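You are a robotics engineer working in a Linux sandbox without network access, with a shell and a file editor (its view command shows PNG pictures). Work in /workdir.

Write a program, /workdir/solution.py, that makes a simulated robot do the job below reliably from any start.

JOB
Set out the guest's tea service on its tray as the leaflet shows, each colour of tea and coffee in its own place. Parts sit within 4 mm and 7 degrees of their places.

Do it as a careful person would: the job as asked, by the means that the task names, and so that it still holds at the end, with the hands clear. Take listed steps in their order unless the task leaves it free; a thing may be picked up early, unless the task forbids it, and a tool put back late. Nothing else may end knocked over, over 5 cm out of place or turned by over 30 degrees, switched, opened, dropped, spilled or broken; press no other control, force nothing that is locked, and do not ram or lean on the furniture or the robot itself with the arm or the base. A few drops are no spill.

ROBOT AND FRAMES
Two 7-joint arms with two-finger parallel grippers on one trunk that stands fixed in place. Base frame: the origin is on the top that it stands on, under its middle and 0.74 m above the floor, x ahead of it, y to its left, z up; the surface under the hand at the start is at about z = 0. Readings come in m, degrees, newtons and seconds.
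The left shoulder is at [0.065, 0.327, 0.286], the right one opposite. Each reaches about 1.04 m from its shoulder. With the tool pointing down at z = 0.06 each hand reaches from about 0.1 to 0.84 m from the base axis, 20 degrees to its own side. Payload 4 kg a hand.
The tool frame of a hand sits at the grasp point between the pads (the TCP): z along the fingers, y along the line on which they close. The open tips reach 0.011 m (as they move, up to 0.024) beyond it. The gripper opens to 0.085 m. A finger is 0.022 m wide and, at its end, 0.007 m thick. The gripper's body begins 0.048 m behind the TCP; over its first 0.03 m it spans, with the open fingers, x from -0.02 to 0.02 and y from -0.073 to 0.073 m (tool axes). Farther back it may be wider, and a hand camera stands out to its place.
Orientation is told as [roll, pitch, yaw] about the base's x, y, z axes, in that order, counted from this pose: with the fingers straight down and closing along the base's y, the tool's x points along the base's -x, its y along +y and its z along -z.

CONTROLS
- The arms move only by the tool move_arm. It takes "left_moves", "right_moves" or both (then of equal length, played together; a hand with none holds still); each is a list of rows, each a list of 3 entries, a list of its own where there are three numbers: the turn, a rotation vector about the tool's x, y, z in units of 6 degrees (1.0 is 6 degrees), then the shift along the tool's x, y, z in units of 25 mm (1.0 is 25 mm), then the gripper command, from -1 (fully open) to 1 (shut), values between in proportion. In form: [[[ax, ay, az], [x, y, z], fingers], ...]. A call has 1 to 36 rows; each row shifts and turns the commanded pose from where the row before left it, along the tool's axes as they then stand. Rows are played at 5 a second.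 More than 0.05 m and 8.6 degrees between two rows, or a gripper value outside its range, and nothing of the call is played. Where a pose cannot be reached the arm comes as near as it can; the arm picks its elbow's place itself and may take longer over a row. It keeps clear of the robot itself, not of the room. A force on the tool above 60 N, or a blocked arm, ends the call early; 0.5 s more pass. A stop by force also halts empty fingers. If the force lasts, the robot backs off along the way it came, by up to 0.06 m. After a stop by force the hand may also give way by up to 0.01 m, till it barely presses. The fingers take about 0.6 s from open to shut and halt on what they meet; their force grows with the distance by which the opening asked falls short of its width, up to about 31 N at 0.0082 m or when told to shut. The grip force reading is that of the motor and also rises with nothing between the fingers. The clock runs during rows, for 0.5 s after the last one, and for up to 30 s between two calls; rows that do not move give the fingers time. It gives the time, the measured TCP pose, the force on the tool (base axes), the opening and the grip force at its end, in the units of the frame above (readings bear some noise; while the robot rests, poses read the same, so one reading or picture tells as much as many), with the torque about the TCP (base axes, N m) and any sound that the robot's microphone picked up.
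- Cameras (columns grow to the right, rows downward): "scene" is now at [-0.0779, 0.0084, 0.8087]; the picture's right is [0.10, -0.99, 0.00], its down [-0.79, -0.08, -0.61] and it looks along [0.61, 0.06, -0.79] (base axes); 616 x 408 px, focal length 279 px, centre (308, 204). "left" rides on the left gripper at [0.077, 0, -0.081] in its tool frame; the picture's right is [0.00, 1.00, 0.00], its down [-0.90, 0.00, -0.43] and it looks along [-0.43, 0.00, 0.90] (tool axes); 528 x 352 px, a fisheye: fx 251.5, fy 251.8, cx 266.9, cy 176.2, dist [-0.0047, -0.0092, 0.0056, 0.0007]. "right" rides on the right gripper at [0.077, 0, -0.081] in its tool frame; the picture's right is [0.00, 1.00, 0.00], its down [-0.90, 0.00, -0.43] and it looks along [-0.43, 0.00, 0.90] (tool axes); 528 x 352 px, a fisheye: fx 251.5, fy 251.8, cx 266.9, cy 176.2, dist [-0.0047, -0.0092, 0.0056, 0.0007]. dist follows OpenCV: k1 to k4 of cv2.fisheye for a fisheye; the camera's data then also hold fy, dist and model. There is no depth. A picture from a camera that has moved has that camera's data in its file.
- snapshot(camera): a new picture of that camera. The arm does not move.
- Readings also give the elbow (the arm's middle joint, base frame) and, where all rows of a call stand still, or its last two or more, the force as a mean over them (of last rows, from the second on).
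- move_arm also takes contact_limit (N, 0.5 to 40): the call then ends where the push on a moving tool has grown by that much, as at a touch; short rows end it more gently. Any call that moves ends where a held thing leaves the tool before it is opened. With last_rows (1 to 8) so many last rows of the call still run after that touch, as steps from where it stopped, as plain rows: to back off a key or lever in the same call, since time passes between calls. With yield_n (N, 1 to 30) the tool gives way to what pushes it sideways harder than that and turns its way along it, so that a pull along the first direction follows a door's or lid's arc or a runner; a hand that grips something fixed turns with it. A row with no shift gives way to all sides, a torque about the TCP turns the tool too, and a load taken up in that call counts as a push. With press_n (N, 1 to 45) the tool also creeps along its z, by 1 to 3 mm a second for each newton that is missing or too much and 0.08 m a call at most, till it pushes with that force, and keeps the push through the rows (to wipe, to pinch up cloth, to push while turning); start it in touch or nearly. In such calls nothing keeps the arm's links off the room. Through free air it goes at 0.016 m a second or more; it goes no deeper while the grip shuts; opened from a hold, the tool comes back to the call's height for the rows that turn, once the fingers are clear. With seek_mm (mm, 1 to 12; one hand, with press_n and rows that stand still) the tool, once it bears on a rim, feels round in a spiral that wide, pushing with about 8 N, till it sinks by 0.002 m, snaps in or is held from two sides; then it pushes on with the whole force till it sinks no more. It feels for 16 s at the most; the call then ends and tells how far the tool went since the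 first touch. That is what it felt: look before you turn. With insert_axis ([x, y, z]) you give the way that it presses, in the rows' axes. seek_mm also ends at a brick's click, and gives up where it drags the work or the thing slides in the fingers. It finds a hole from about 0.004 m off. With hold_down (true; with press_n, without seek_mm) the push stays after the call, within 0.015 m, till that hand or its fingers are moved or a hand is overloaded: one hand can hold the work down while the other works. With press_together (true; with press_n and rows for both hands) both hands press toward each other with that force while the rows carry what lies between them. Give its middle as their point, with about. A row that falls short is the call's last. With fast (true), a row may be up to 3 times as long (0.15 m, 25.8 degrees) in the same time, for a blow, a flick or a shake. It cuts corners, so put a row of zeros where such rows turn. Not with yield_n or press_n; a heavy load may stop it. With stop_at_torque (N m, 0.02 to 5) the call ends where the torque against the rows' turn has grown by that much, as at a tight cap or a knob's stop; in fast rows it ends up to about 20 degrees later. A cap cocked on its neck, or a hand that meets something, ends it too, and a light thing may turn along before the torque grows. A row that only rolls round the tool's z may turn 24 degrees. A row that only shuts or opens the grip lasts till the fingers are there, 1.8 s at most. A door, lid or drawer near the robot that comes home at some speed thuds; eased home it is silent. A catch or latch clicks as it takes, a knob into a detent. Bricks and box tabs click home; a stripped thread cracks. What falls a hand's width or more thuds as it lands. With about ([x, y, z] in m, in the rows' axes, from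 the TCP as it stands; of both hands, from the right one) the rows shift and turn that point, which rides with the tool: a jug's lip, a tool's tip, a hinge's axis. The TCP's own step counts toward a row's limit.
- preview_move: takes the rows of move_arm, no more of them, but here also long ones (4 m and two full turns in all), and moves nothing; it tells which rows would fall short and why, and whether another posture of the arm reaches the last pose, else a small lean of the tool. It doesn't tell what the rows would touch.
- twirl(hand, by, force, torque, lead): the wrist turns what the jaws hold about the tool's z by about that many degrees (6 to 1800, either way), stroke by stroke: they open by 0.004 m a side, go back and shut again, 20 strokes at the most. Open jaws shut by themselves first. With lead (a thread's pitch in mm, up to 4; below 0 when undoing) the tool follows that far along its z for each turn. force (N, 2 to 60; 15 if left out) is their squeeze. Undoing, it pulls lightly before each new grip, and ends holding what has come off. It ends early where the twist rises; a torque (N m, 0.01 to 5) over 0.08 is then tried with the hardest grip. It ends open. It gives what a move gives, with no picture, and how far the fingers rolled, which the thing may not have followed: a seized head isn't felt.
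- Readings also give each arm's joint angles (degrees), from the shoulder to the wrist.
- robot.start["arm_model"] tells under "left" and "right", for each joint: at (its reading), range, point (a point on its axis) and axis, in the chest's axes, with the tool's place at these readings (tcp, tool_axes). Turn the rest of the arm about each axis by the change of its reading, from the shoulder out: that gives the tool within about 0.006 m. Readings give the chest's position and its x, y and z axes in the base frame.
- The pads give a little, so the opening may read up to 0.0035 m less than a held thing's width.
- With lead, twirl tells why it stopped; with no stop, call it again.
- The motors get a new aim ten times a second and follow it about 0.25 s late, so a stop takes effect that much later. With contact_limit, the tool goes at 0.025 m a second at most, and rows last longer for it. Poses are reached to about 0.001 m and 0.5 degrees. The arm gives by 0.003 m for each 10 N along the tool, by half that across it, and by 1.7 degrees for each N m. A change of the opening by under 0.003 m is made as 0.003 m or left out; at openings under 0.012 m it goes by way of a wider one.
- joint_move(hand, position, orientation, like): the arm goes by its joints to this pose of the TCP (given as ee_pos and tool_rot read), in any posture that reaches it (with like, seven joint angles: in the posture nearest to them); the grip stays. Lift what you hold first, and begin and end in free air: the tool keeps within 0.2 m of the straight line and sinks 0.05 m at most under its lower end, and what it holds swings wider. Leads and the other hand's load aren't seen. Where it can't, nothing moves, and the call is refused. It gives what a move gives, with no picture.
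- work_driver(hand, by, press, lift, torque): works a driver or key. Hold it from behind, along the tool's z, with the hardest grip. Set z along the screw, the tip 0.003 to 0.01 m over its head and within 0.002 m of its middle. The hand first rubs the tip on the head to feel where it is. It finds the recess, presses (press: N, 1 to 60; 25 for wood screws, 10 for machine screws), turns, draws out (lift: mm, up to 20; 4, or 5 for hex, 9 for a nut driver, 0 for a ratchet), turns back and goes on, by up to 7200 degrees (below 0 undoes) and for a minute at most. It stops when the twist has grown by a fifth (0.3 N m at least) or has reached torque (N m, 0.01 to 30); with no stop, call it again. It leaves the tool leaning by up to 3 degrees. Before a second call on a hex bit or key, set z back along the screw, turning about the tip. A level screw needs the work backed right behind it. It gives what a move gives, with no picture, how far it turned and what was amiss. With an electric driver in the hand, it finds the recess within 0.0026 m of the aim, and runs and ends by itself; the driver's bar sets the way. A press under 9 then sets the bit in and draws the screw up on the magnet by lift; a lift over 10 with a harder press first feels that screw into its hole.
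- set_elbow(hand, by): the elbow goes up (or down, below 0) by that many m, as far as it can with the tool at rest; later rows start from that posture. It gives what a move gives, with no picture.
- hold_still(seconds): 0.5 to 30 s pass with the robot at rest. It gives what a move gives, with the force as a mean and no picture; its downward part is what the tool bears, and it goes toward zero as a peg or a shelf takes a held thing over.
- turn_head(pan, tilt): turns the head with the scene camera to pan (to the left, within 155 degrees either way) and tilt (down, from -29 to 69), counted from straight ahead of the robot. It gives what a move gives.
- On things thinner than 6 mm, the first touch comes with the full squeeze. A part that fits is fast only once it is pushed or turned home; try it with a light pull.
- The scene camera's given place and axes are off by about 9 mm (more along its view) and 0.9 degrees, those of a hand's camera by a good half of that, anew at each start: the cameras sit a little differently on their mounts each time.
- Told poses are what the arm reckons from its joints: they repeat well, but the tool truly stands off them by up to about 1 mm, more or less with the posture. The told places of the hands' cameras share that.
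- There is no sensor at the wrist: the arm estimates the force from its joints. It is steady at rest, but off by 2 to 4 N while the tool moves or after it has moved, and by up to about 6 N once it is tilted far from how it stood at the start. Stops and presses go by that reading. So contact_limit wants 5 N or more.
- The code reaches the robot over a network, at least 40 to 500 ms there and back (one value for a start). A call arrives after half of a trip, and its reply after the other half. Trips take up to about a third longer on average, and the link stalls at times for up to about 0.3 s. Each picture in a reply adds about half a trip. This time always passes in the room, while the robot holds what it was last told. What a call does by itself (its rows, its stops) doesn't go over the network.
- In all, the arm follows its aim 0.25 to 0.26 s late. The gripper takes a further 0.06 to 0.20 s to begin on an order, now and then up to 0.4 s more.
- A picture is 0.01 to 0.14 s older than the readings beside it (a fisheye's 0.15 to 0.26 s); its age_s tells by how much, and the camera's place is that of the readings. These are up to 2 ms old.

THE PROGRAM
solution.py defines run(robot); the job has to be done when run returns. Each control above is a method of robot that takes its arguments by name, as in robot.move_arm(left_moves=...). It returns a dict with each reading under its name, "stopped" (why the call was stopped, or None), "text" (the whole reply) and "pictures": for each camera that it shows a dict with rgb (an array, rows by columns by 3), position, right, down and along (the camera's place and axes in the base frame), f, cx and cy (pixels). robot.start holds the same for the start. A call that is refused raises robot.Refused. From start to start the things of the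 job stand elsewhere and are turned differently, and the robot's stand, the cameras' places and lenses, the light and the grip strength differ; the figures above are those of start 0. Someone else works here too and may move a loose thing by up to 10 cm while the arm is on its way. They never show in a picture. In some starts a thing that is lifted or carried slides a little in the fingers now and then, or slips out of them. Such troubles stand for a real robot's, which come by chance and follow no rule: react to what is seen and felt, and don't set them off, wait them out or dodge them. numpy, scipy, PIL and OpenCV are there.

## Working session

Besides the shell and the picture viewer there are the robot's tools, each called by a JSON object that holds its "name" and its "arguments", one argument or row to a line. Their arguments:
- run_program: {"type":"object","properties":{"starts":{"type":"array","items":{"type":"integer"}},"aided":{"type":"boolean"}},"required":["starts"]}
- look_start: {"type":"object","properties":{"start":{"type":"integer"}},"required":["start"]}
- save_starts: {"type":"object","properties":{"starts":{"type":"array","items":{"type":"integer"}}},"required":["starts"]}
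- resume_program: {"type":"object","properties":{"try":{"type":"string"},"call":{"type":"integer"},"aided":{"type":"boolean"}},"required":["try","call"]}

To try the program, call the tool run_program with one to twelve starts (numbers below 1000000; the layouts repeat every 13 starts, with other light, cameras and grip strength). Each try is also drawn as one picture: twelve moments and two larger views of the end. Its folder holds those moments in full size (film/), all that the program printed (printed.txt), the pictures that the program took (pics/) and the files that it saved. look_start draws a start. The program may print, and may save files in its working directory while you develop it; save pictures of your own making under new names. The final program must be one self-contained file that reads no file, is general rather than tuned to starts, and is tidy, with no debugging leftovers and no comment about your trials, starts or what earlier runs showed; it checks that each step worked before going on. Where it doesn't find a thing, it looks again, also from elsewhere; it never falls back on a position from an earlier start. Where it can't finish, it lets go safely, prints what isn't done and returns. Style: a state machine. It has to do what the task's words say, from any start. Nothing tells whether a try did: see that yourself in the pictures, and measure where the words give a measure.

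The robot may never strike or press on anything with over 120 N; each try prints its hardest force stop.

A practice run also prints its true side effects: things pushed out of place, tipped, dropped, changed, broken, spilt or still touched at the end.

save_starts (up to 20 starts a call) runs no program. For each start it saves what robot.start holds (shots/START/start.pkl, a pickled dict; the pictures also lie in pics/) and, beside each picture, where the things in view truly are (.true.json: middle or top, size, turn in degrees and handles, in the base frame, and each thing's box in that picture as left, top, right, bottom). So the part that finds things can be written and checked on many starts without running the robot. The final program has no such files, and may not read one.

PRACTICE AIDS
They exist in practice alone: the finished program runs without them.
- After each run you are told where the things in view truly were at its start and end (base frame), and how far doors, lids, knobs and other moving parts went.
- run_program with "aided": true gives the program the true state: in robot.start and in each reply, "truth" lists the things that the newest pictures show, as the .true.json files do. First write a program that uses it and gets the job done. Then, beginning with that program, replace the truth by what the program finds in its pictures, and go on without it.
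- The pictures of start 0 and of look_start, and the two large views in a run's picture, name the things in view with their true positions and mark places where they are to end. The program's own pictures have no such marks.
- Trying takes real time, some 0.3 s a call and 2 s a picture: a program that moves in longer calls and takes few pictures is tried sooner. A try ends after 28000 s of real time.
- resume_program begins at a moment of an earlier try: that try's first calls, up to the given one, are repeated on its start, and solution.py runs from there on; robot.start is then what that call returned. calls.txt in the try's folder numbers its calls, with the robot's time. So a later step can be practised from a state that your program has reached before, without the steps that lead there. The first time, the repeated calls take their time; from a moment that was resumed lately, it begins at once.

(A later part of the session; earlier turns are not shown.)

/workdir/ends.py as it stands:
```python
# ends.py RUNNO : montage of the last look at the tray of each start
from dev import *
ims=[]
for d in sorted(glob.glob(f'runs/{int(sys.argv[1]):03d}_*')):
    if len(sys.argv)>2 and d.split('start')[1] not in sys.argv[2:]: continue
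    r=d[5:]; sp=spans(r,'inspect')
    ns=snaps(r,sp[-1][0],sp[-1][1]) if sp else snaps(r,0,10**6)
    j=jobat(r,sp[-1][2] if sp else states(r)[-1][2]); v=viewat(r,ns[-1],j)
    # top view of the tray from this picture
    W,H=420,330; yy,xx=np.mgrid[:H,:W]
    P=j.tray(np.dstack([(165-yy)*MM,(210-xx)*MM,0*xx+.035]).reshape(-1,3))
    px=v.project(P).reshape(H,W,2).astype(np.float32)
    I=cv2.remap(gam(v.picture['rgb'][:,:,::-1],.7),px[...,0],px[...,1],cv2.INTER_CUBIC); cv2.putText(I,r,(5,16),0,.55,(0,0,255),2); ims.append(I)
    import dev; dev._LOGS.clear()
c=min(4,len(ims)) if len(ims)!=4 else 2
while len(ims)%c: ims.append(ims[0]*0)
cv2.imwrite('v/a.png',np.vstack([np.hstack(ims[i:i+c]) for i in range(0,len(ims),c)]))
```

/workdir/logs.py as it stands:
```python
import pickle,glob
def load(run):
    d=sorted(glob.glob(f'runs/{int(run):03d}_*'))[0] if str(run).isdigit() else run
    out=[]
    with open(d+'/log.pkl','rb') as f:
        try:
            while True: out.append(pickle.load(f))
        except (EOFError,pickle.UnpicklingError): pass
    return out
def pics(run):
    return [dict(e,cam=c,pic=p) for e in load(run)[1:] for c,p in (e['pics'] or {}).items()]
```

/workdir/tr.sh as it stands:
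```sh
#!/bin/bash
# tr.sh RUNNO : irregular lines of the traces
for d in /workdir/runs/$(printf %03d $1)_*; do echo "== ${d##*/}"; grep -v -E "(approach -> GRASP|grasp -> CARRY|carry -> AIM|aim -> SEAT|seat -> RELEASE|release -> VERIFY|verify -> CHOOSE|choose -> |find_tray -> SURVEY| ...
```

```bash
cd /workdir && ./tr.sh 36 | grep -v -E "square_up -> CARRY|seat -> SQUARE_UP|survey -> CHOOSE|study -> CHOOSE|detour -> APPROACH" | cut -c1-130; for d in runs/036_*; do echo -n "$(grep -c square_up $d/trace.txt) "; done; echo; python3 ends.py 36 | tail -15; python3 - <<'E'
from logs import *
import glob
for d in sorted(glob.glob('runs/036_*')):
    L=load(d); print(d,[(e['n'],l) for e in L[1:] for l in (e.get('text') or '').split('\n') if 'leant' in l or 'blocked' in l or 'out of reach' in l][:2],[(e['n'],e['tag']) for e in L[1:] if e['call']=='joint_move' and e['tag'].startswith('carry')], [(e['n'],e['tag'],l[:60]) for e in L[1:] for l in (e.get('text') or '').split('\n') if 'thud' in l or 'sound' in l or 'heard' in l])
E
```

```text
== 036_start100
222-228 t564 cpu0 approach -> CHOOSE 
228-235 t586 cpu1 search -> CHOOSE []
== 036_start101
87-93 t246 cpu0 approach -> CHOOSE 
93-100 t272 cpu1 search -> CHOOSE []
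== 036_start102
143-146 t344 cpu0 seat -> AIM 
== 036_start90
87-93 t229 cpu1 approach -> CHOOSE 
93-100 t254 cpu1 search -> CHOOSE []
== 036_start91
== 036_start92
404-406 t821 cpu0 carry -> TROUBLE the left hand fell short: stopped in row 11 (left hand): the held thing left the tool; the comm
408-416 t846 cpu1 search -> CHOOSE []
585-586 t1263 cpu1 aim -> CARRY 
== 036_start93
== 036_start95
100-106 t282 cpu0 approach -> CHOOSE 
106-113 t311 cpu1 search -> CHOOSE []
== 036_start96
121-127 t308 cpu0 approach -> CHOOSE 
127-134 t331 cpu1 search -> CHOOSE []
217-219 t532 cpu0 carry -> TROUBLE the left hand fell short: stopped in row 22 (left hand): the held thing left the tool; the comm
221-229 t559 cpu2 search -> CHOOSE []
444-445 t1018 cpu1 aim -> CARRY 
== 036_start97
327-330 t684 cpu0 grasp -> CHOOSE 
330-338 t707 cpu1 search -> CHOOSE []
== 036_start98
151-154 t345 cpu0 grasp -> CHOOSE 
154-162 t371 cpu1 search -> CHOOSE []
396-397 t838 cpu1 aim -> CARRY 
422-423 t885 cpu1 aim -> CARRY 
== 036_start99
485-486 t1182 cpu1 aim -> CARRY 
2 1 1 1 0 0 1 0 0 1 0 0 
runs/036_start100 [] [] []
runs/036_start101 [] [] []
runs/036_start102 [] [] []
runs/036_start90 [] [] []
runs/036_start91 [] [] []
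runs/036_start92 [] [(552, 'carry:cup')] []
runs/036_start93 [] [] []
runs/036_start95 [] [] []
runs/036_start96 [] [] []
runs/036_start97 [] [] []
runs/036_start98 [] [] []
runs/036_start99 [] [] []
```

View /workdir/v/a.png

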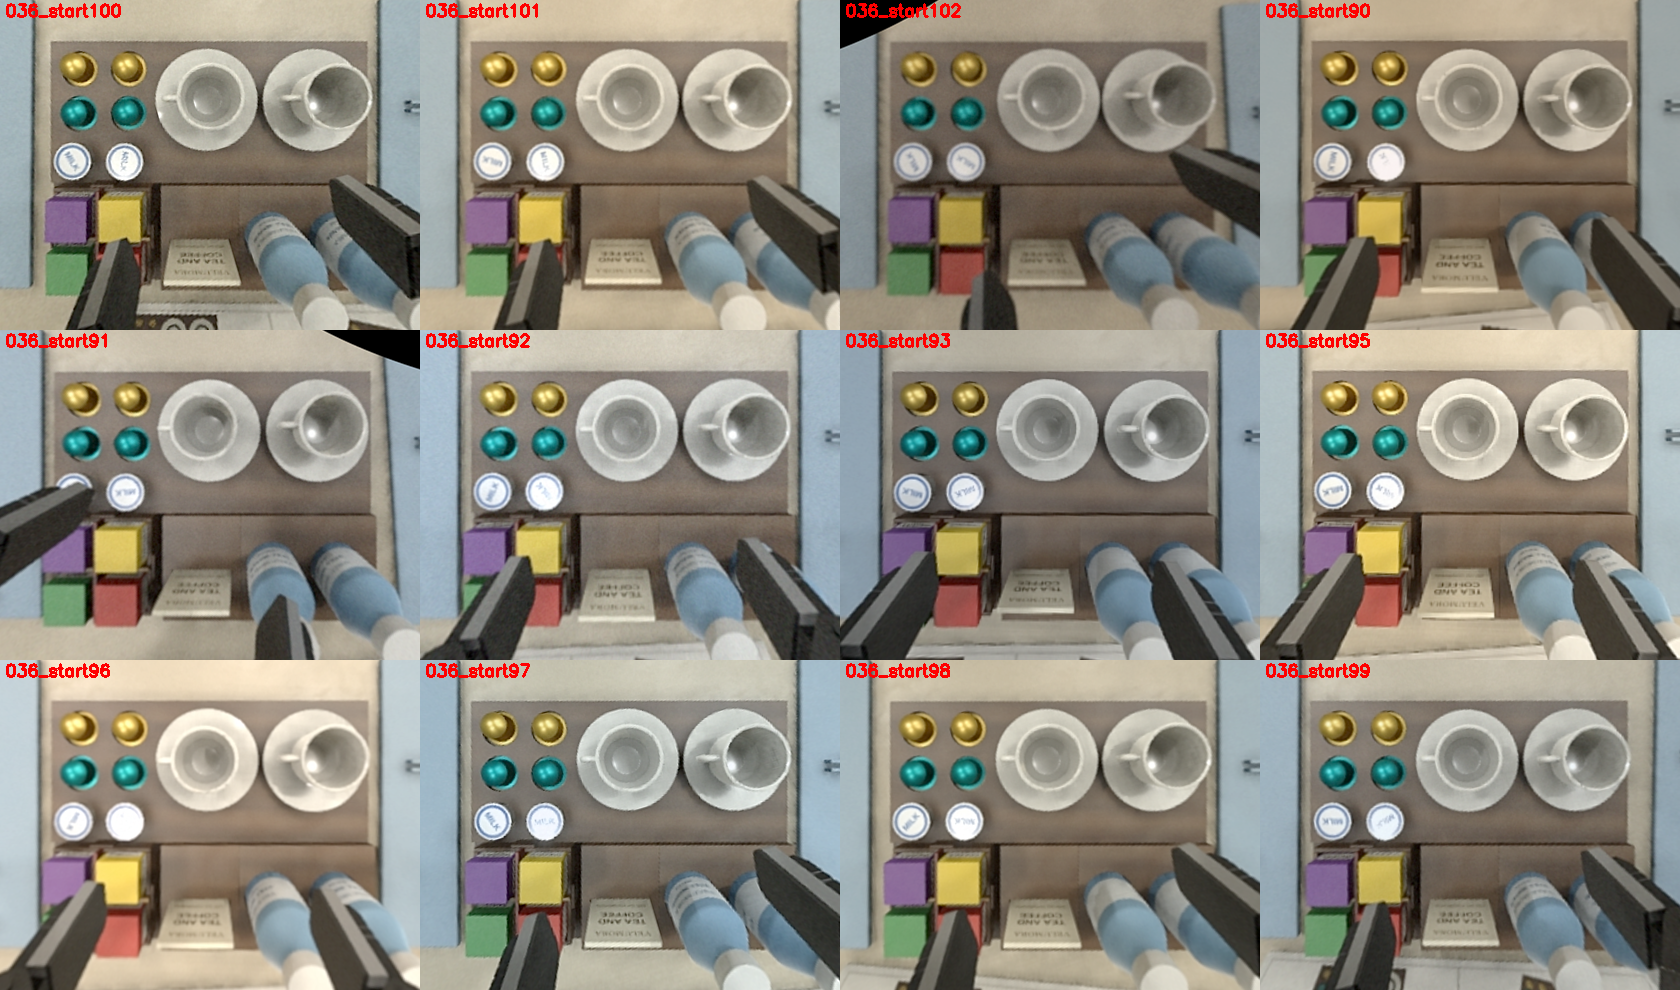

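```bash
cd /workdir && cat build.sh dev.sh && wc -l src/*.py && cat src/a_base.py src/b_shapes.py src/c_arm.py
```

```text
#!/bin/bash
cat src/*.py "$@" > solution.py
#!/bin/bash
cd /workdir; ./build.sh devser.py "$@" devwrap.py && python -c "import solution" && echo built
   109 src/a_base.py
   242 src/b_shapes.py
   280 src/c_arm.py
   262 src/d_vision.py
   185 src/e_parts.py
   451 src/f_finding.py
   280 src/g_planning.py
   628 src/h_job.py
  2437 total
"""Sets out the guest's tea service on its tray, step by step as the leaflet shows."""

import copy
import itertools
from collections import Counter
from dataclasses import dataclass, replace
from enum import Enum, auto
from functools import lru_cache

import cv2
import numpy as np
from scipy import ndimage
from scipy.spatial.transform import Rotation

MM = 0.001
EX, EY, EZ = np.eye(3)
DOWN = np.diag([-1.0, 1.0, -1.0])


class Trouble(Exception):
    """A step did not go as planned."""


# --------------------------------------------------------------------------- geometry

def turn(vector):
    """The rotation matrix of a rotation vector."""
    return cv2.Rodrigues(np.asarray(vector, float))[0]


def turn_of(matrix):
    """The rotation vector of a rotation matrix."""
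    return Rotation.from_matrix(matrix).as_rotvec()


def about(axis, degrees):
    return turn(np.asarray(axis, float) * np.radians(degrees))


def unit(v):
    return v / np.maximum(np.linalg.norm(v, axis=-1, keepdims=True), 1e-12)


def wrap(degrees, period=360.0):
    return (degrees + period / 2) % period - period / 2


def heading(v):
    return float(np.degrees(np.arctan2(v[1], v[0])))


def angle_between(a, b):
    return float(np.degrees(np.arccos(np.clip(unit(a) @ unit(b), -1, 1))))


class Pose:
    """A rigid placement: origin p and axes R."""

    def __init__(self, p=(0, 0, 0), R=None):
        self.p = np.array(p, float)
        self.R = np.eye(3) if R is None else np.array(R, float)

    def __matmul__(self, other):
        return Pose(self.p + self.R @ other.p, self.R @ other.R)

    def __call__(self, points):
        return np.asarray(points) @ self.R.T + self.p

    @property
    def inverse(self):
        return Pose(-self.R.T @ self.p, self.R.T)

    @property
    def yaw(self):
        return heading(self.R[:, 0])

    @property
    def tilt(self):
        return angle_between(self.R[:, 2], EZ)

    def shifted(self, by):
        return Pose(self.p + by, self.R)

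    def apart(self, other, points):
        """How far the points move, at the most, from this pose to the other."""
        return float(np.linalg.norm(self(points) - other(points), axis=1).max())

    def at_height(self, z):
        return Pose([self.p[0], self.p[1], z], self.R)

    def turned(self, vector, pivot):
        R = turn(vector)
        return Pose(pivot + R @ (self.p - pivot), R @ self.R)


def level(x, y, z, yaw=0.0):
    return Pose([x, y, z], about(EZ, yaw))


def pointing(yaw, pitch=0.0):
    """Tool axes: fingers down, turned by yaw; a positive pitch swings the tips toward the camera's side."""
    return about(EZ, yaw) @ about(EY, pitch) @ DOWN


def lean_and_twist(R):
    """Splits tool axes into a lean from the vertical (a rotation vector) and the yaw before it."""
    lean = unit(np.cross(-EZ, R[:, 2])) * np.radians(angle_between(-EZ, R[:, 2]))
    return lean, heading((turn(-lean) @ R @ DOWN)[:, 0])


# --------------------------------------------------------------------------- shapes (given in mm)

def strokes(corners, spacing):
    """Points and tangents along the lines between pairs of corners."""
    points, tangents = [], []
    for a, b in corners:
        a, b = np.array(a, float) * MM, np.array(b, float) * MM
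        count = max(1, int(np.linalg.norm(b - a) / spacing + 0.37))
        points.append(a + (b - a) * ((np.arange(count) + 0.5) / count)[:, None])
        tangents.append(np.tile(unit(b - a), (count, 1)))
    return np.vstack(points), np.vstack(tangents)


def circle(radius, z, spacing, centre=(0, 0)):
    """Points and tangents around a level circle."""
    count = max(8, int(2 * np.pi * radius * MM / spacing))
    angles = np.arange(count) * 2 * np.pi / count
    out = np.c_[np.cos(angles), np.sin(angles), np.zeros(count)]
    return (out * radius + [*centre, z]) * MM, np.cross(EZ, out)


class Block:
    """A box between two corners; marks are lines that are printed on it."""

    def __init__(self, low, high, marks=()):
        self.middle = (np.array(low) + high) / 2 * MM
        self.half = (np.array(high) - low) / 2 * MM
        corners = list(itertools.product(*zip(low, high)))
        borders = [(corners[i], corners[i | bit]) for i in range(8) for bit in (1, 2, 4) if not i & bit]
        self.skin, self.lines = strokes(borders, 5 * MM)[0], strokes([*borders, *marks], 5 * MM)

    def distance(self, points):
        d = np.abs(points - self.middle) - self.half
        return np.linalg.norm(np.maximum(d, 0), axis=-1) + np.minimum(d.max(axis=-1), 0)

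    def edges(self, eye):
        return self.lines


class Lathe:
    """A solid of revolution: a profile of (radius, height) from axis to axis.

    Its rings show as edges; its walls, and the bend between two of them, show only in outline."""

    def __init__(self, profile, rings, walls, bend=None):
        profile = np.array(profile, float)
        self.start, self.step = profile[:-1] * MM, np.diff(profile, axis=0) * MM
        rings = [circle(*(profile[r] if isinstance(r, int) else r), 4.5 * MM) for r in rings]
        self.rings = [np.vstack(part) for part in zip(*rings)]
        self.skin = np.vstack([circle(r, z, 6 * MM)[0] for r, z in profile if r])
        self.walls = strokes([(profile[i], profile[i + 1]) for i in walls], 4 * MM) if walls else None
        self.bend = bend and (*circle(*profile[bend], 4.5 * MM), self.step[bend - 1:bend + 1])

    def distance(self, points):
        r, z = np.hypot(points[..., 0], points[..., 1])[..., None], points[..., 2:]
        a, b = r - self.start[:, 0], z - self.start[:, 1]
        dr, dz = self.step.T
        s = np.clip((a * dr + b * dz) / (dr * dr + dz * dz), 0, 1)
        size = np.sqrt(((a - s * dr) ** 2 + (b - s * dz) ** 2).min(axis=-1))
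        crossings = ((b >= 0) != (b >= dz)) & ((b * dr - a * dz) * dz > 0)
        return np.where(crossings.sum(axis=-1) % 2, -size, size)

    def edges(self, eye):
        if self.walls is None:
            return self.rings
        (r, z), (dr, dz) = self.walls[0].T, self.walls[1].T
        cosine = (r + dr / dz * (eye[2] - z)) / max(np.hypot(eye[0], eye[1]), 1e-6)
        points, tangents = [self.rings[0]], [self.rings[1]]
        for side in (-1, 1):
            angle = np.arctan2(eye[1], eye[0]) + side * np.arccos(np.clip(cosine, -1, 1))
            c, s, real = np.cos(angle), np.sin(angle), np.abs(cosine) < 0.95
            points.append(np.c_[r * c, r * s, z][real])
            tangents.append(np.c_[dr * c, dr * s, dz][real])
        if self.bend:
            ring, along, slopes = self.bend
            below, above = (((eye - ring) * (dz * np.cross(along, EZ) - dr * EZ)).sum(axis=1) for dr, dz in slopes)
            points.append(ring[below * above < 0])
            tangents.append(along[below * above < 0])
        return np.vstack(points), np.vstack(tangents)


class Tube:
    """A bent rod."""

    def __init__(self, path, radius):
        self.points, self.tangents = strokes(zip(path[:-1], path[1:]), 2.5 * MM)
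        self.radius = radius * MM
        self.skin = np.vstack([self.edges(eye)[0] for eye in (EX, EY)])

    def distance(self, points):
        return np.linalg.norm(points[..., None, :] - self.points, axis=-1).min(axis=-1) - self.radius

    def edges(self, eye):
        side = unit(np.cross(self.tangents, eye - self.points)) * self.radius
        return np.vstack([self.points + side, self.points - side]), np.vstack([self.tangents] * 2)


class Slabs:
    """A convex outline in (y, z), counterclockwise, drawn out between two values of x and mirrored across y = 0."""

    def __init__(self, span, outline, spacing):
        self.span, outline = np.array(span) * MM, np.array(outline, float)
        self.normals = unit(np.roll(outline, -1, axis=0) - outline)[:, ::-1] * [1, -1]
        self.offsets = (self.normals * outline).sum(axis=1) * MM
        self.corners = np.array([[(x, side * y, z) for x in span for y, z in outline] for side in (-1, 1)]) * MM
        n = len(outline)
        pairs = [(i, i + n) for i in range(n)] + [(k + i, k + (i + 1) % n) for k in (0, n) for i in range(n)]
        lines = [(half[i] / MM, half[j] / MM) for half in self.corners for i, j in pairs]
        self.skin = np.vstack([strokes(lines, spacing * MM)[0], *self.corners])

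    def distance(self, points):
        flat = (np.c_[np.abs(points[:, 1]), points[:, 2]] @ self.normals.T - self.offsets).max(axis=1)
        along = np.maximum(self.span[0] - points[:, 0], points[:, 0] - self.span[1])
        return np.where((flat > 0) & (along > 0), np.hypot(flat, along), np.maximum(flat, along))


class Solid:
    """A union of pieces in one frame; its colour is judged at the points of its core."""

    two_toned = False

    def __init__(self, *pieces, core=None):
        self.pieces = pieces
        self.skin = np.vstack([piece.skin for piece in pieces])
        self.middle = (self.skin.min(axis=0) + self.skin.max(axis=0)) / 2
        self.reach = np.linalg.norm(self.skin - self.middle, axis=1).max()
        spread = self.skin[np.linspace(0, len(self.skin) - 1, 40).astype(int)] - self.middle
        self.core = self.middle + spread * np.resize([0.25, 0.5, 0.75], 40)[:, None] if core is None else core

    def distance(self, points):
        return np.min([piece.distance(points) for piece in self.pieces], axis=0)

    def edges(self, eye):
        return [np.vstack(part) for part in zip(*(piece.edges(eye) for piece in self.pieces))]

    def hides(self, points, eye, slack=0.5 * MM):
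        """Which of the points lie behind the solid, seen from eye."""
        ray = unit(eye - points)
        along = ((self.middle - points) * ray).sum(axis=1)
        miss = np.linalg.norm(points + along[:, None] * ray - self.middle, axis=1)
        hidden = np.zeros(len(points), bool)
        live = np.flatnonzero(miss < self.reach)
        depth = np.maximum(along - self.reach, 1.2 * MM)
        for _ in range(14):
            if not live.size:
                break
            gap = self.distance(points[live] + depth[live, None] * ray[live])
            hidden[live] = gap < -slack
            depth[live] += np.maximum(gap + 1.2 * MM, 0.3 * depth[live].clip(max=8 * MM))
            live = live[(gap >= -slack) & (depth[live] < along[live] + self.reach)]
        return hidden

    def outline(self, eye):
        """Points and tangents of the edges that can be seen from eye."""
        points, tangents = self.edges(eye)
        seen = ~self.hides(points, eye)
        return points[seen], tangents[seen]


# The tray's frame: origin under its middle, x toward the guest (the saucers' side), y toward the tea box's side.
FLOOR, FRONT_DECK, REAR_DECK, BOX_TOP = 9.0, 15.0, 27.0, 34.0
BOX = (-71.0, 108.0)
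CARD_SLOT = (-80.0, 10.0)
SAUCER_POCKETS = [(66.0, 2.0), (66.0, -108.0)]
BOTTLE_POCKETS = [(-75.0, -62.0), (-75.0, -128.0)]
CAPSULE_ROWS = {"milk pot": 4.0, "teal capsule": 52.0, "gold capsule": 100.0}
CAPSULE_COLUMNS = (86.0, 139.0)


class Tray(Solid):
    """The tray. Its outline runs so that, seen from above, the darker side of each edge is on the right."""

    two_toned = True

    def __init__(self):
        x, y = BOX
        walls = [Block((x + a, y + b, 0), (x + c, y + d, BOX_TOP)) for a, b, c, d in
                 [(-52, -52, -45, 52), (45, -52, 52, 52), (-52, -52, 52, -45), (-52, 45, 52, 52)]]
        super().__init__(Block((-130, -170, 0), (130, 170, FLOOR)), Block((-19, -170, 0), (130, 170, FRONT_DECK)),
                         Block((-130, -170, 0), (-19, 51, REAR_DECK)), *walls)
        self.walls = Solid(*walls)
        pockets = [(centre, 29.0, FRONT_DECK) for centre in SAUCER_POCKETS]
        pockets += [(centre, 25.9, REAR_DECK) for centre in BOTTLE_POCKETS]
        pockets += [((row, column), 16.2 if name == "milk pot" else 19.2, FRONT_DECK)
                    for name, row in CAPSULE_ROWS.items() for column in CAPSULE_COLUMNS]
        self.rims = [np.vstack(part) for part in zip(*(circle(r, z, 5 * MM, centre) for centre, r, z in pockets))]
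        u, v = CARD_SLOT
        cheeks = [Block((u + a, v - 31, 0), (u + a + 40, v + 31, REAR_DECK)) for a in (-42.6, 2.6)]
        self.cover = Solid(*walls, *cheeks)
        self.slot = strokes([((u + 2.6 * s, v + 28 * s, REAR_DECK), (u + 2.6 * s, v - 28 * s, REAR_DECK)) for s in (-1, 1)]
                            + [((u - s, v + 31 * s, REAR_DECK), (u + s, v + 31 * s, REAR_DECK)) for s in (-1, 1)], 4 * MM)
        self.borders = strokes([((130, 165, FRONT_DECK), (130, -165, FRONT_DECK)),
                                ((125, -170, FRONT_DECK), (-12, -170, FRONT_DECK)),
                                ((-25, -170, REAR_DECK), (-125, -170, REAR_DECK)),
                                ((-130, -165, REAR_DECK), (-130, 45, REAR_DECK)),
                                ((-12, 170, FRONT_DECK), (125, 170, FRONT_DECK))], 10 * MM)
        corners = [np.array([x + a, y + b, BOX_TOP]) for a, b in ((45, 45), (45, -45), (-45, -45), (-45, 45))]
        self.lips = strokes([(a + (b - a) * s, a + (b - a) * (s + 0.36))
                             for a, b in zip(corners, corners[1:] + corners[:1]) for s in (0.08, 0.56)], 4 * MM)

    def outline(self, eye):
        def facing(edge):
            return (unit(eye - edge[0]) * np.cross(edge[1], EZ)).sum(axis=1)

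        floors = (np.c_[self.rims[0][:, :2], np.full(len(self.rims[0]), FLOOR * MM)], self.rims[1])
        chosen = [(self.rims, facing(self.rims) > 0.05), (floors, facing(self.rims) < -0.15),
                  (self.slot, slice(None)), (self.borders, facing(self.borders) > 0.03),
                  (self.lips, facing(self.lips) > 0.12)]
        points, tangents = (np.vstack([edge[k][keep] for edge, keep in chosen]) for k in (0, 1))
        seen = points[:, 2] > (BOX_TOP - 1) * MM
        seen[~seen] = ~self.walls.hides(points[~seen], eye, slack=0.0)
        return points[seen], tangents[seen]


TRAY = Tray()

LOWER_DIVIDER = Solid(Block((-48.5, -1.5, 0), (48.5, 1.5, 32)))
UPPER_DIVIDER = Solid(Block((-48.5, -1.5, 0), (48.5, 1.5, 40)))
CARD = Solid(Block((-30, -2, 0), (30, 2, 85)))
LABELS = [np.array([(19, -16, z), (19, 16, z)]) @ about(EZ, yaw) for z in (18, 35.7) for yaw in (0, 90, 180, 270)]
CARTON = Solid(Block((-19, -19, 0), (19, 19, 50), LABELS))
CAPSULE_PROFILE = [(0, 0), (18.1, 0), (18.1, 1), (14.9, 1), (13.4, 22.8), (5.8, 28.5), (0, 28.5)]
CAPSULE = Solid(Lathe(CAPSULE_PROFILE, rings=[2, 4, 5], walls=[3, 4]))
CAPSULE_CLOSE_UP = Solid(Lathe(CAPSULE_PROFILE, rings=[2, 3, 4], walls=[3, 4], bend=5))
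MILK_POT = Solid(Lathe([(0, 0), (13.6, 0), (16.3, 25), (18.4, 25), (18.4, 26), (0, 26)],
                       rings=[1, 4, (16.3, 26), (13.8, 26)], walls=[1]))
BOTTLE = Solid(Lathe([(0, 0), (25.2, 0), (25.2, 85), (12.1, 113), (12.1, 119), (14.5, 119), (14.5, 132), (0, 132)],
                     rings=[1, 5, 6, (25.2, 32.5), (25.2, 73)], walls=[1, 2, 5]))
SAUCER = Solid(Lathe([(0, 0), (28, 0), (28, 8.3), (52.2, 17), (52.2, 20), (19.9, 12), (19.9, 9), (0, 9)],
                     rings=[4, 5], walls=[]))
CUP_BODY = Solid(Lathe([(0, 0), (17.6, 0), (26.3, 15), (29.2, 56), (26.1, 56), (23.3, 16), (15, 4), (0, 4)],
                       rings=[1, 3, 4], walls=[1, 2], bend=2))
HANDLE = Solid(Tube([(27, 0, 47), (37, 0, 47), (42, 0, 41), (42, 0, 27), (37, 0, 21), (25, 0, 21)], 3))
CUP = Solid(*CUP_BODY.pieces, *HANDLE.pieces)
CASE = Solid(Block((-120, -85, 0), (120, 85, 60)))
BOOKLET = Solid(Block((-26, -8, 0), (26, 8, 81)), core=strokes([((-22, 0, 81), (22, 0, 81))], 3 * MM)[0])
BEAKER = Solid(Lathe([(0, 0), (26, 0), (25.5, 77), (0, 77)], rings=[1, 2], walls=[1]), core=circle(14, 77, 6 * MM)[0])
HOLDER = Solid(Block((-22, -7, 0), (22, 7, 10)))
LEAFLET = Solid(Block((-297, -216, -1), (0, 216, 0)))
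LEAFLET_STAND = Solid(Block((-305, -224, -15), (5, 224, 5)))
MAT = 9 * MM

# --------------------------------------------------------------------------- the arms

FULL_OPEN = 0.0852
STILL = [0.0, 0.0, 0.0]
TOUCH = 6.0
FIRM_GRIP = 6.5
WRIST = 0.31
CAMERA = np.array([0.077, 0.0, -0.081])
GAZE = np.array([-0.43, 0.0, 0.903])

# Edges of the fully open pads in the tool's frame; the hand camera has the darker side of each on its right.
PAD_LINES = np.array([((7.8, 46.1, 6.5), (10.7, 44.1, -25.7)), ((10.6, 49.4, -24.4), (8.6, 51.0, -1.6)),
                      ((11.0, 44.8, -28.6), (11.0, 48.2, -28.3)), ((-10.3, 42.2, -18.3), (-7.7, 41.2, 4.4))])
PAD_EDGES = strokes([*PAD_LINES, *PAD_LINES[:, ::-1] * [1, -1, 1]], 1.5 * MM)


def tip_reach(opening):
    """How far the finger tips reach beyond the TCP at an opening, both in mm."""
    return float(np.interp(opening, [12, 25, 40, 60, 85.2], [24.5, 24.0, 22.4, 18.8, 11.1]))


@lru_cache(maxsize=None)
def hand(opening, closing_to=None):
    """The hand in the tool's frame at an opening (mm); with closing_to, the tips reach as far as they then will."""
    tip, half = tip_reach(closing_to or opening), opening / 2
    elbow = 64 + 0.22 * half
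    return Solid(
        Slabs((-11, 11), [(half, tip), (half, tip - 6), (half + 7, tip - 6), (half + 7, tip)], 4),
        Slabs((-11, 11), [(half, tip - 6), (half, tip - 38), (half + 13.5, tip - 38), (half + 13.5, tip - 6)], 5),
        Slabs((-19, 19), [(half, tip - 38), (5, -88), (elbow, -88), (elbow, tip - 92), (half + 27, tip - 45),
                          (half + 13.5, tip - 38)], 9),
        Slabs((-20, 20), [(0, -47), (0, -80), (42, -80), (22, -47)], 12),
        Slabs((-57, 45), [(0, -77), (0, -300), (45, -300), (45, -77)], 20),
        Slabs((45, 102), [(0, -74), (0, -135), (25, -135), (25, -74)], 14))


class Chain:
    """The kinematics of one arm."""

    def __init__(self, model, chest):
        self.zero = np.radians(model["at"])
        self.limits = np.array(model["range"], float)
        self.points = np.array(model["point"]) + chest
        self.axes = unit(np.array(model["axis"], float))
        axes = Rotation.from_matrix(np.array(model["tool_axes"]).T).as_matrix()
        self.tool = Pose(np.array(model["tcp"]) + chest, axes)
        self.shoulder = np.array([*self.points[0][:2], self.points[1][2]])
        self.sense = float(np.sign(self.axes[0][2]))

    def forward(self, q):
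        """The tool's pose, and the points and axes of the joints, at joint angles q (radians)."""
        R, t, points, axes = np.eye(3), np.zeros(3), [], []
        for point, axis, angle in zip(self.points, self.axes, q - self.zero):
            points.append(R @ point + t)
            axes.append(R @ axis)
            step = turn(axis * angle)
            t = t + R @ (point - step @ point)
            R = R @ step
        return Pose(t, R) @ self.tool, np.array(points), np.array(axes)

    def links(self, joints):
        """Points along the arm's links at these joint angles (degrees)."""
        points = self.forward(np.radians(joints))[1]
        return np.vstack([np.linspace(points[a], points[b], 12) for a, b in ((1, 3), (3, 5), (5, 6))])

    def tool_at(self, joints):
        return self.forward(np.radians(joints))[0]

    def room(self, joints):
        """How far each joint stands from its nearer stop, in degrees."""
        return np.minimum(joints - self.limits[:, 0], self.limits[:, 1] - joints)

    def solve(self, joints, pose, free=1.0):
        """Joint angles (degrees) that put the tool at pose with the least change of the free joints, or None."""
        q = np.radians(joints)
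        for _ in range(30):
            tool, points, axes = self.forward(q)
            error = np.r_[pose.p - tool.p, 0.3 * cv2.Rodrigues(pose.R @ tool.R.T)[0].ravel()]
            if np.linalg.norm(error) < 0.5 * MM:
                return np.degrees(q)
            J = np.r_[np.cross(axes, tool.p - points).T, 0.3 * axes.T] * free
            step = J.T @ np.linalg.solve(J @ J.T + 1e-5 * np.eye(6), error)
            q += step * min(1.0, 0.5 / np.abs(step).max())
        return None

    def posture(self, pose, margin=4.0):
        """Joint angles (degrees) with the elbow up that put the tool at pose, or None."""
        wrist = pose.p - WRIST * pose.R[:, 2] - self.shoulder
        if not 0.29 < np.linalg.norm(wrist) < 0.728:
            return None
        joints = np.array([0.0, 35.0, 0.0, 75.0, 0.0, 70.0, 0.0])
        joints[0] = self.sense * wrap(heading(wrist) - heading(self.tool_at(joints).p - self.shoulder))
        tool, _, axes = self.forward(np.radians(joints))
        joints[6] = wrap(heading(pose.R[:, 1]) - heading(tool.R[:, 1])) * np.sign(axes[6][2])
        joints = self.solve(joints, pose, free=np.arange(7) != 2)
        if joints is None:
            return None
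        joints = wrap(joints)
        room = self.room(joints)
        return joints if room.min() > margin and room[6] > 3 * margin and joints[3] > 14 else None


class Rig:
    """The robot and its latest readings."""

    def __init__(self, robot):
        self.robot = robot
        self.readings = dict(robot.start)

    def call(self, control, **arguments):
        try:
            reply = getattr(self.robot, control)(**arguments)
        except self.robot.Refused as refusal:
            raise Trouble(f"{control} was refused: {refusal}") from None
        self.readings.update(reply)
        return reply


class Arm:
    """One arm with its gripper and its hand camera.

    aimed and asked are the pose and the opening last commanded; mount is the camera's pose in the tool's frame."""

    def __init__(self, rig, side):
        self.rig, self.side = rig, side
        self.chain = Chain(rig.readings["arm_model"][side], np.array(rig.readings["chest position"]))
        self.aimed, self.asked = self.pose, FULL_OPEN
        self.mount, self.cast, self.calibrated = None, np.zeros(2), False
        self.home = Pose([0.36, np.copysign(0.55, self.chain.shoulder[1]), 0.38],
                         pointing(180 + np.copysign(35, self.chain.shoulder[1])))
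        self.parked_partner = self.chain.links(self.chain.posture(self.home)) * [1, -1, 1]

    def reading(self, name):
        return self.rig.readings[f"{self.side}_{name}"]

    @property
    def pose(self):
        return Pose(self.reading("ee_pos"),
                    Rotation.from_euler("xyz", self.reading("tool_rot"), degrees=True).as_matrix() @ DOWN)

    @property
    def joints(self):
        return np.array(self.reading("joint angles"))

    @property
    def opening(self):
        return self.reading("opening")

    @property
    def squeezing(self):
        return self.reading("gripper_force")

    @property
    def grip(self):
        return float(np.clip(1 - 2 * self.asked / FULL_OPEN, -1, 1))

    @property
    def holding(self):
        return self.opening > 1 * MM and (self.squeezing > 2.5 or self.opening - self.asked > 1.6 * MM)

    def play(self, poses, rest=0, **options):
        """Runs the tool through poses, one to a row, then rests; tells why it was stopped, if it was."""
        poses = list(poses)
        while True:
            batch, poses = poses[:33], poses[33:]
            rows, last = [], self.aimed
            for pose in batch:
                step = last.inverse @ pose
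                rows.append([(np.degrees(turn_of(step.R)) / 6).tolist(), (step.p / 0.025).tolist(), self.grip])
                last = pose
            if not poses:
                rows += [[STILL, STILL, self.grip]] * rest
            reply = self.rig.call("move_arm", **{f"{self.side}_moves": rows}, **options)
            stopped = reply["stopped"] or ("out of reach" if "out of reach" in reply["text"] else None)
            self.aimed = self.pose if stopped else last
            if stopped or not poses:
                return stopped

    def line(self, start, end, joints, pace):
        """Poses along a straight line, turning the way round that keeps the wrist off its stop."""
        (lean0, twist0), (lean1, twist1) = lean_and_twist(start.R), lean_and_twist(end.R)
        spin = wrap(twist1 - twist0)
        if abs(spin) > 3 or np.linalg.norm(end.p - start.p) > 0.05:
            goal = self.chain.posture(end, margin=0)
            if goal is not None:
                swing = heading(end.p - self.chain.shoulder) - heading(start.p - self.chain.shoulder)
                excess = wrap(swing) + self.chain.sense * (goal[6] - joints[6]) - spin
                spin += np.copysign(360, excess) * (abs(excess) > 270)
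                joints = goal
        count = max(np.linalg.norm(end.p - start.p) / pace,
                    (abs(spin) + np.degrees(np.linalg.norm(lean1 - lean0))) / 8)
        steps = np.ones(1) if count <= 1 else np.r_[0.5, np.ones(int(np.ceil(count - 1))), 0.5]
        return [Pose(start.p + s * (end.p - start.p), turn(lean0 + s * (lean1 - lean0)) @ pointing(twist0 + s * spin))
                for s in np.cumsum(steps) / steps.sum()], joints

    def off(self, goal):
        """How far the finger tips stand from where they would at goal."""
        return self.pose.apart(goal, [(0, -0.04, 0.02), (0, 0.04, 0.02)])

    def path(self, goals, pace):
        """Poses along straight lines from goal to goal."""
        poses, joints = [], self.joints
        for start, goal in zip([self.aimed, *goals], goals):
            part, joints = self.line(start, goal, joints, pace)
            poses += part
        return poses

    def go(self, *goals, pace=0.03, rest=1):
        """Moves through free air on straight lines, and checks that the tool has arrived."""
        stopped = self.play(self.path(goals, pace), rest)
        if not stopped and self.off(goals[-1]) > 3 * MM:
            self.aimed = self.pose
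            stopped = self.play(self.path(goals[-1:], pace), rest)
        if stopped or self.off(goals[-1]) > 6 * MM:
            self.aimed = self.pose
            raise Trouble(f"the {self.side} hand fell short: {stopped or 'it is held back'}")

    def feel(self, point, pace, force=TOUCH):
        """Shifts the tool toward the point until it touches something; tells how far short of the point it is."""
        start = self.aimed
        way, length = unit(point - start.p), np.linalg.norm(point - start.p)
        steps = np.linspace(0, length, min(int(length / pace) + 2, 34))[1:]
        if self.play([start.shifted(way * step) for step in steps], rest=1, contact_limit=force):
            self.aimed = Pose(self.pose.p, start.R)
        return float(way @ (point - self.pose.p))

    def raised(self, pose, height):
        """The pose lifted to at least that height, drawn in and righted as far as the reach then asks."""
        (lean, twist), choices = lean_and_twist(pose.R), []
        for share in (1, 0.75, 0.5, 0.25, 0):
            high = Pose(pose.p, turn(share * lean) @ pointing(twist)).at_height(max(pose.p[2], height))
            wrist = high.p - WRIST * high.R[:, 2] - self.chain.shoulder
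            beyond = np.hypot(*wrist[:2]) - np.sqrt(max(0.722 ** 2 - wrist[2] ** 2, 0.01))
            choices.append(high.shifted(-unit(wrist * [1, 1, 0]) * max(beyond, 0)))
            if np.linalg.norm(lean) < 0.1 or self.chain.posture(choices[-1], margin=1) is not None:
                return choices[-1]
        return choices[0]

    def sweep(self, goal):
        """The joint angles on a swing to goal."""
        posture = self.chain.posture(goal, margin=0)
        return [] if posture is None else list(np.linspace(self.joints, posture, 24))

    def swing(self, goal, splits=2):
        """Goes to goal by the joints, which also brings the elbow back up; a swing that is refused goes in halves."""
        posture = self.chain.posture(goal, margin=0)
        if posture is None:
            raise Trouble(f"the {self.side} hand does not reach that far")
        angles = Rotation.from_matrix(goal.R @ DOWN).as_euler("xyz", degrees=True)
        try:
            self.rig.call("joint_move", hand=self.side, position=goal.p.tolist(), orientation=angles.tolist(),
                          like=posture.tolist())
        except Trouble:
            if not splits:
                raise
            for stage in (self.chain.tool_at(self.sweep(goal)[12]), goal):
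                self.swing(stage, splits - 1)
        self.aimed = goal
        if self.off(goal) > 4 * MM:
            self.aimed = self.pose
            raise Trouble(f"the {self.side} arm was stopped on its swing")

    def open_to(self, width, rest=2):
        self.asked = float(np.clip(width, 0, FULL_OPEN))
        return self.play([], rest)

    def close_on(self, width, squeeze):
        """Closes the jaws by squeeze beyond a width, and on until they grip; tells whether they have met that width."""
        for step in range(4):
            self.open_to(width - squeeze - step * 3.2 * MM, rest=3)
            if self.squeezing > FIRM_GRIP:
                break
        return self.holding and abs(self.opening - width) < 1.5 * MM + 0.15 * width

    def look(self):
        picture = self.rig.call("snapshot", camera=self.side)["pictures"][self.side]
        self.mount = self.mount or self.pose.inverse @ told_camera(picture)
        return View(picture, self)
```

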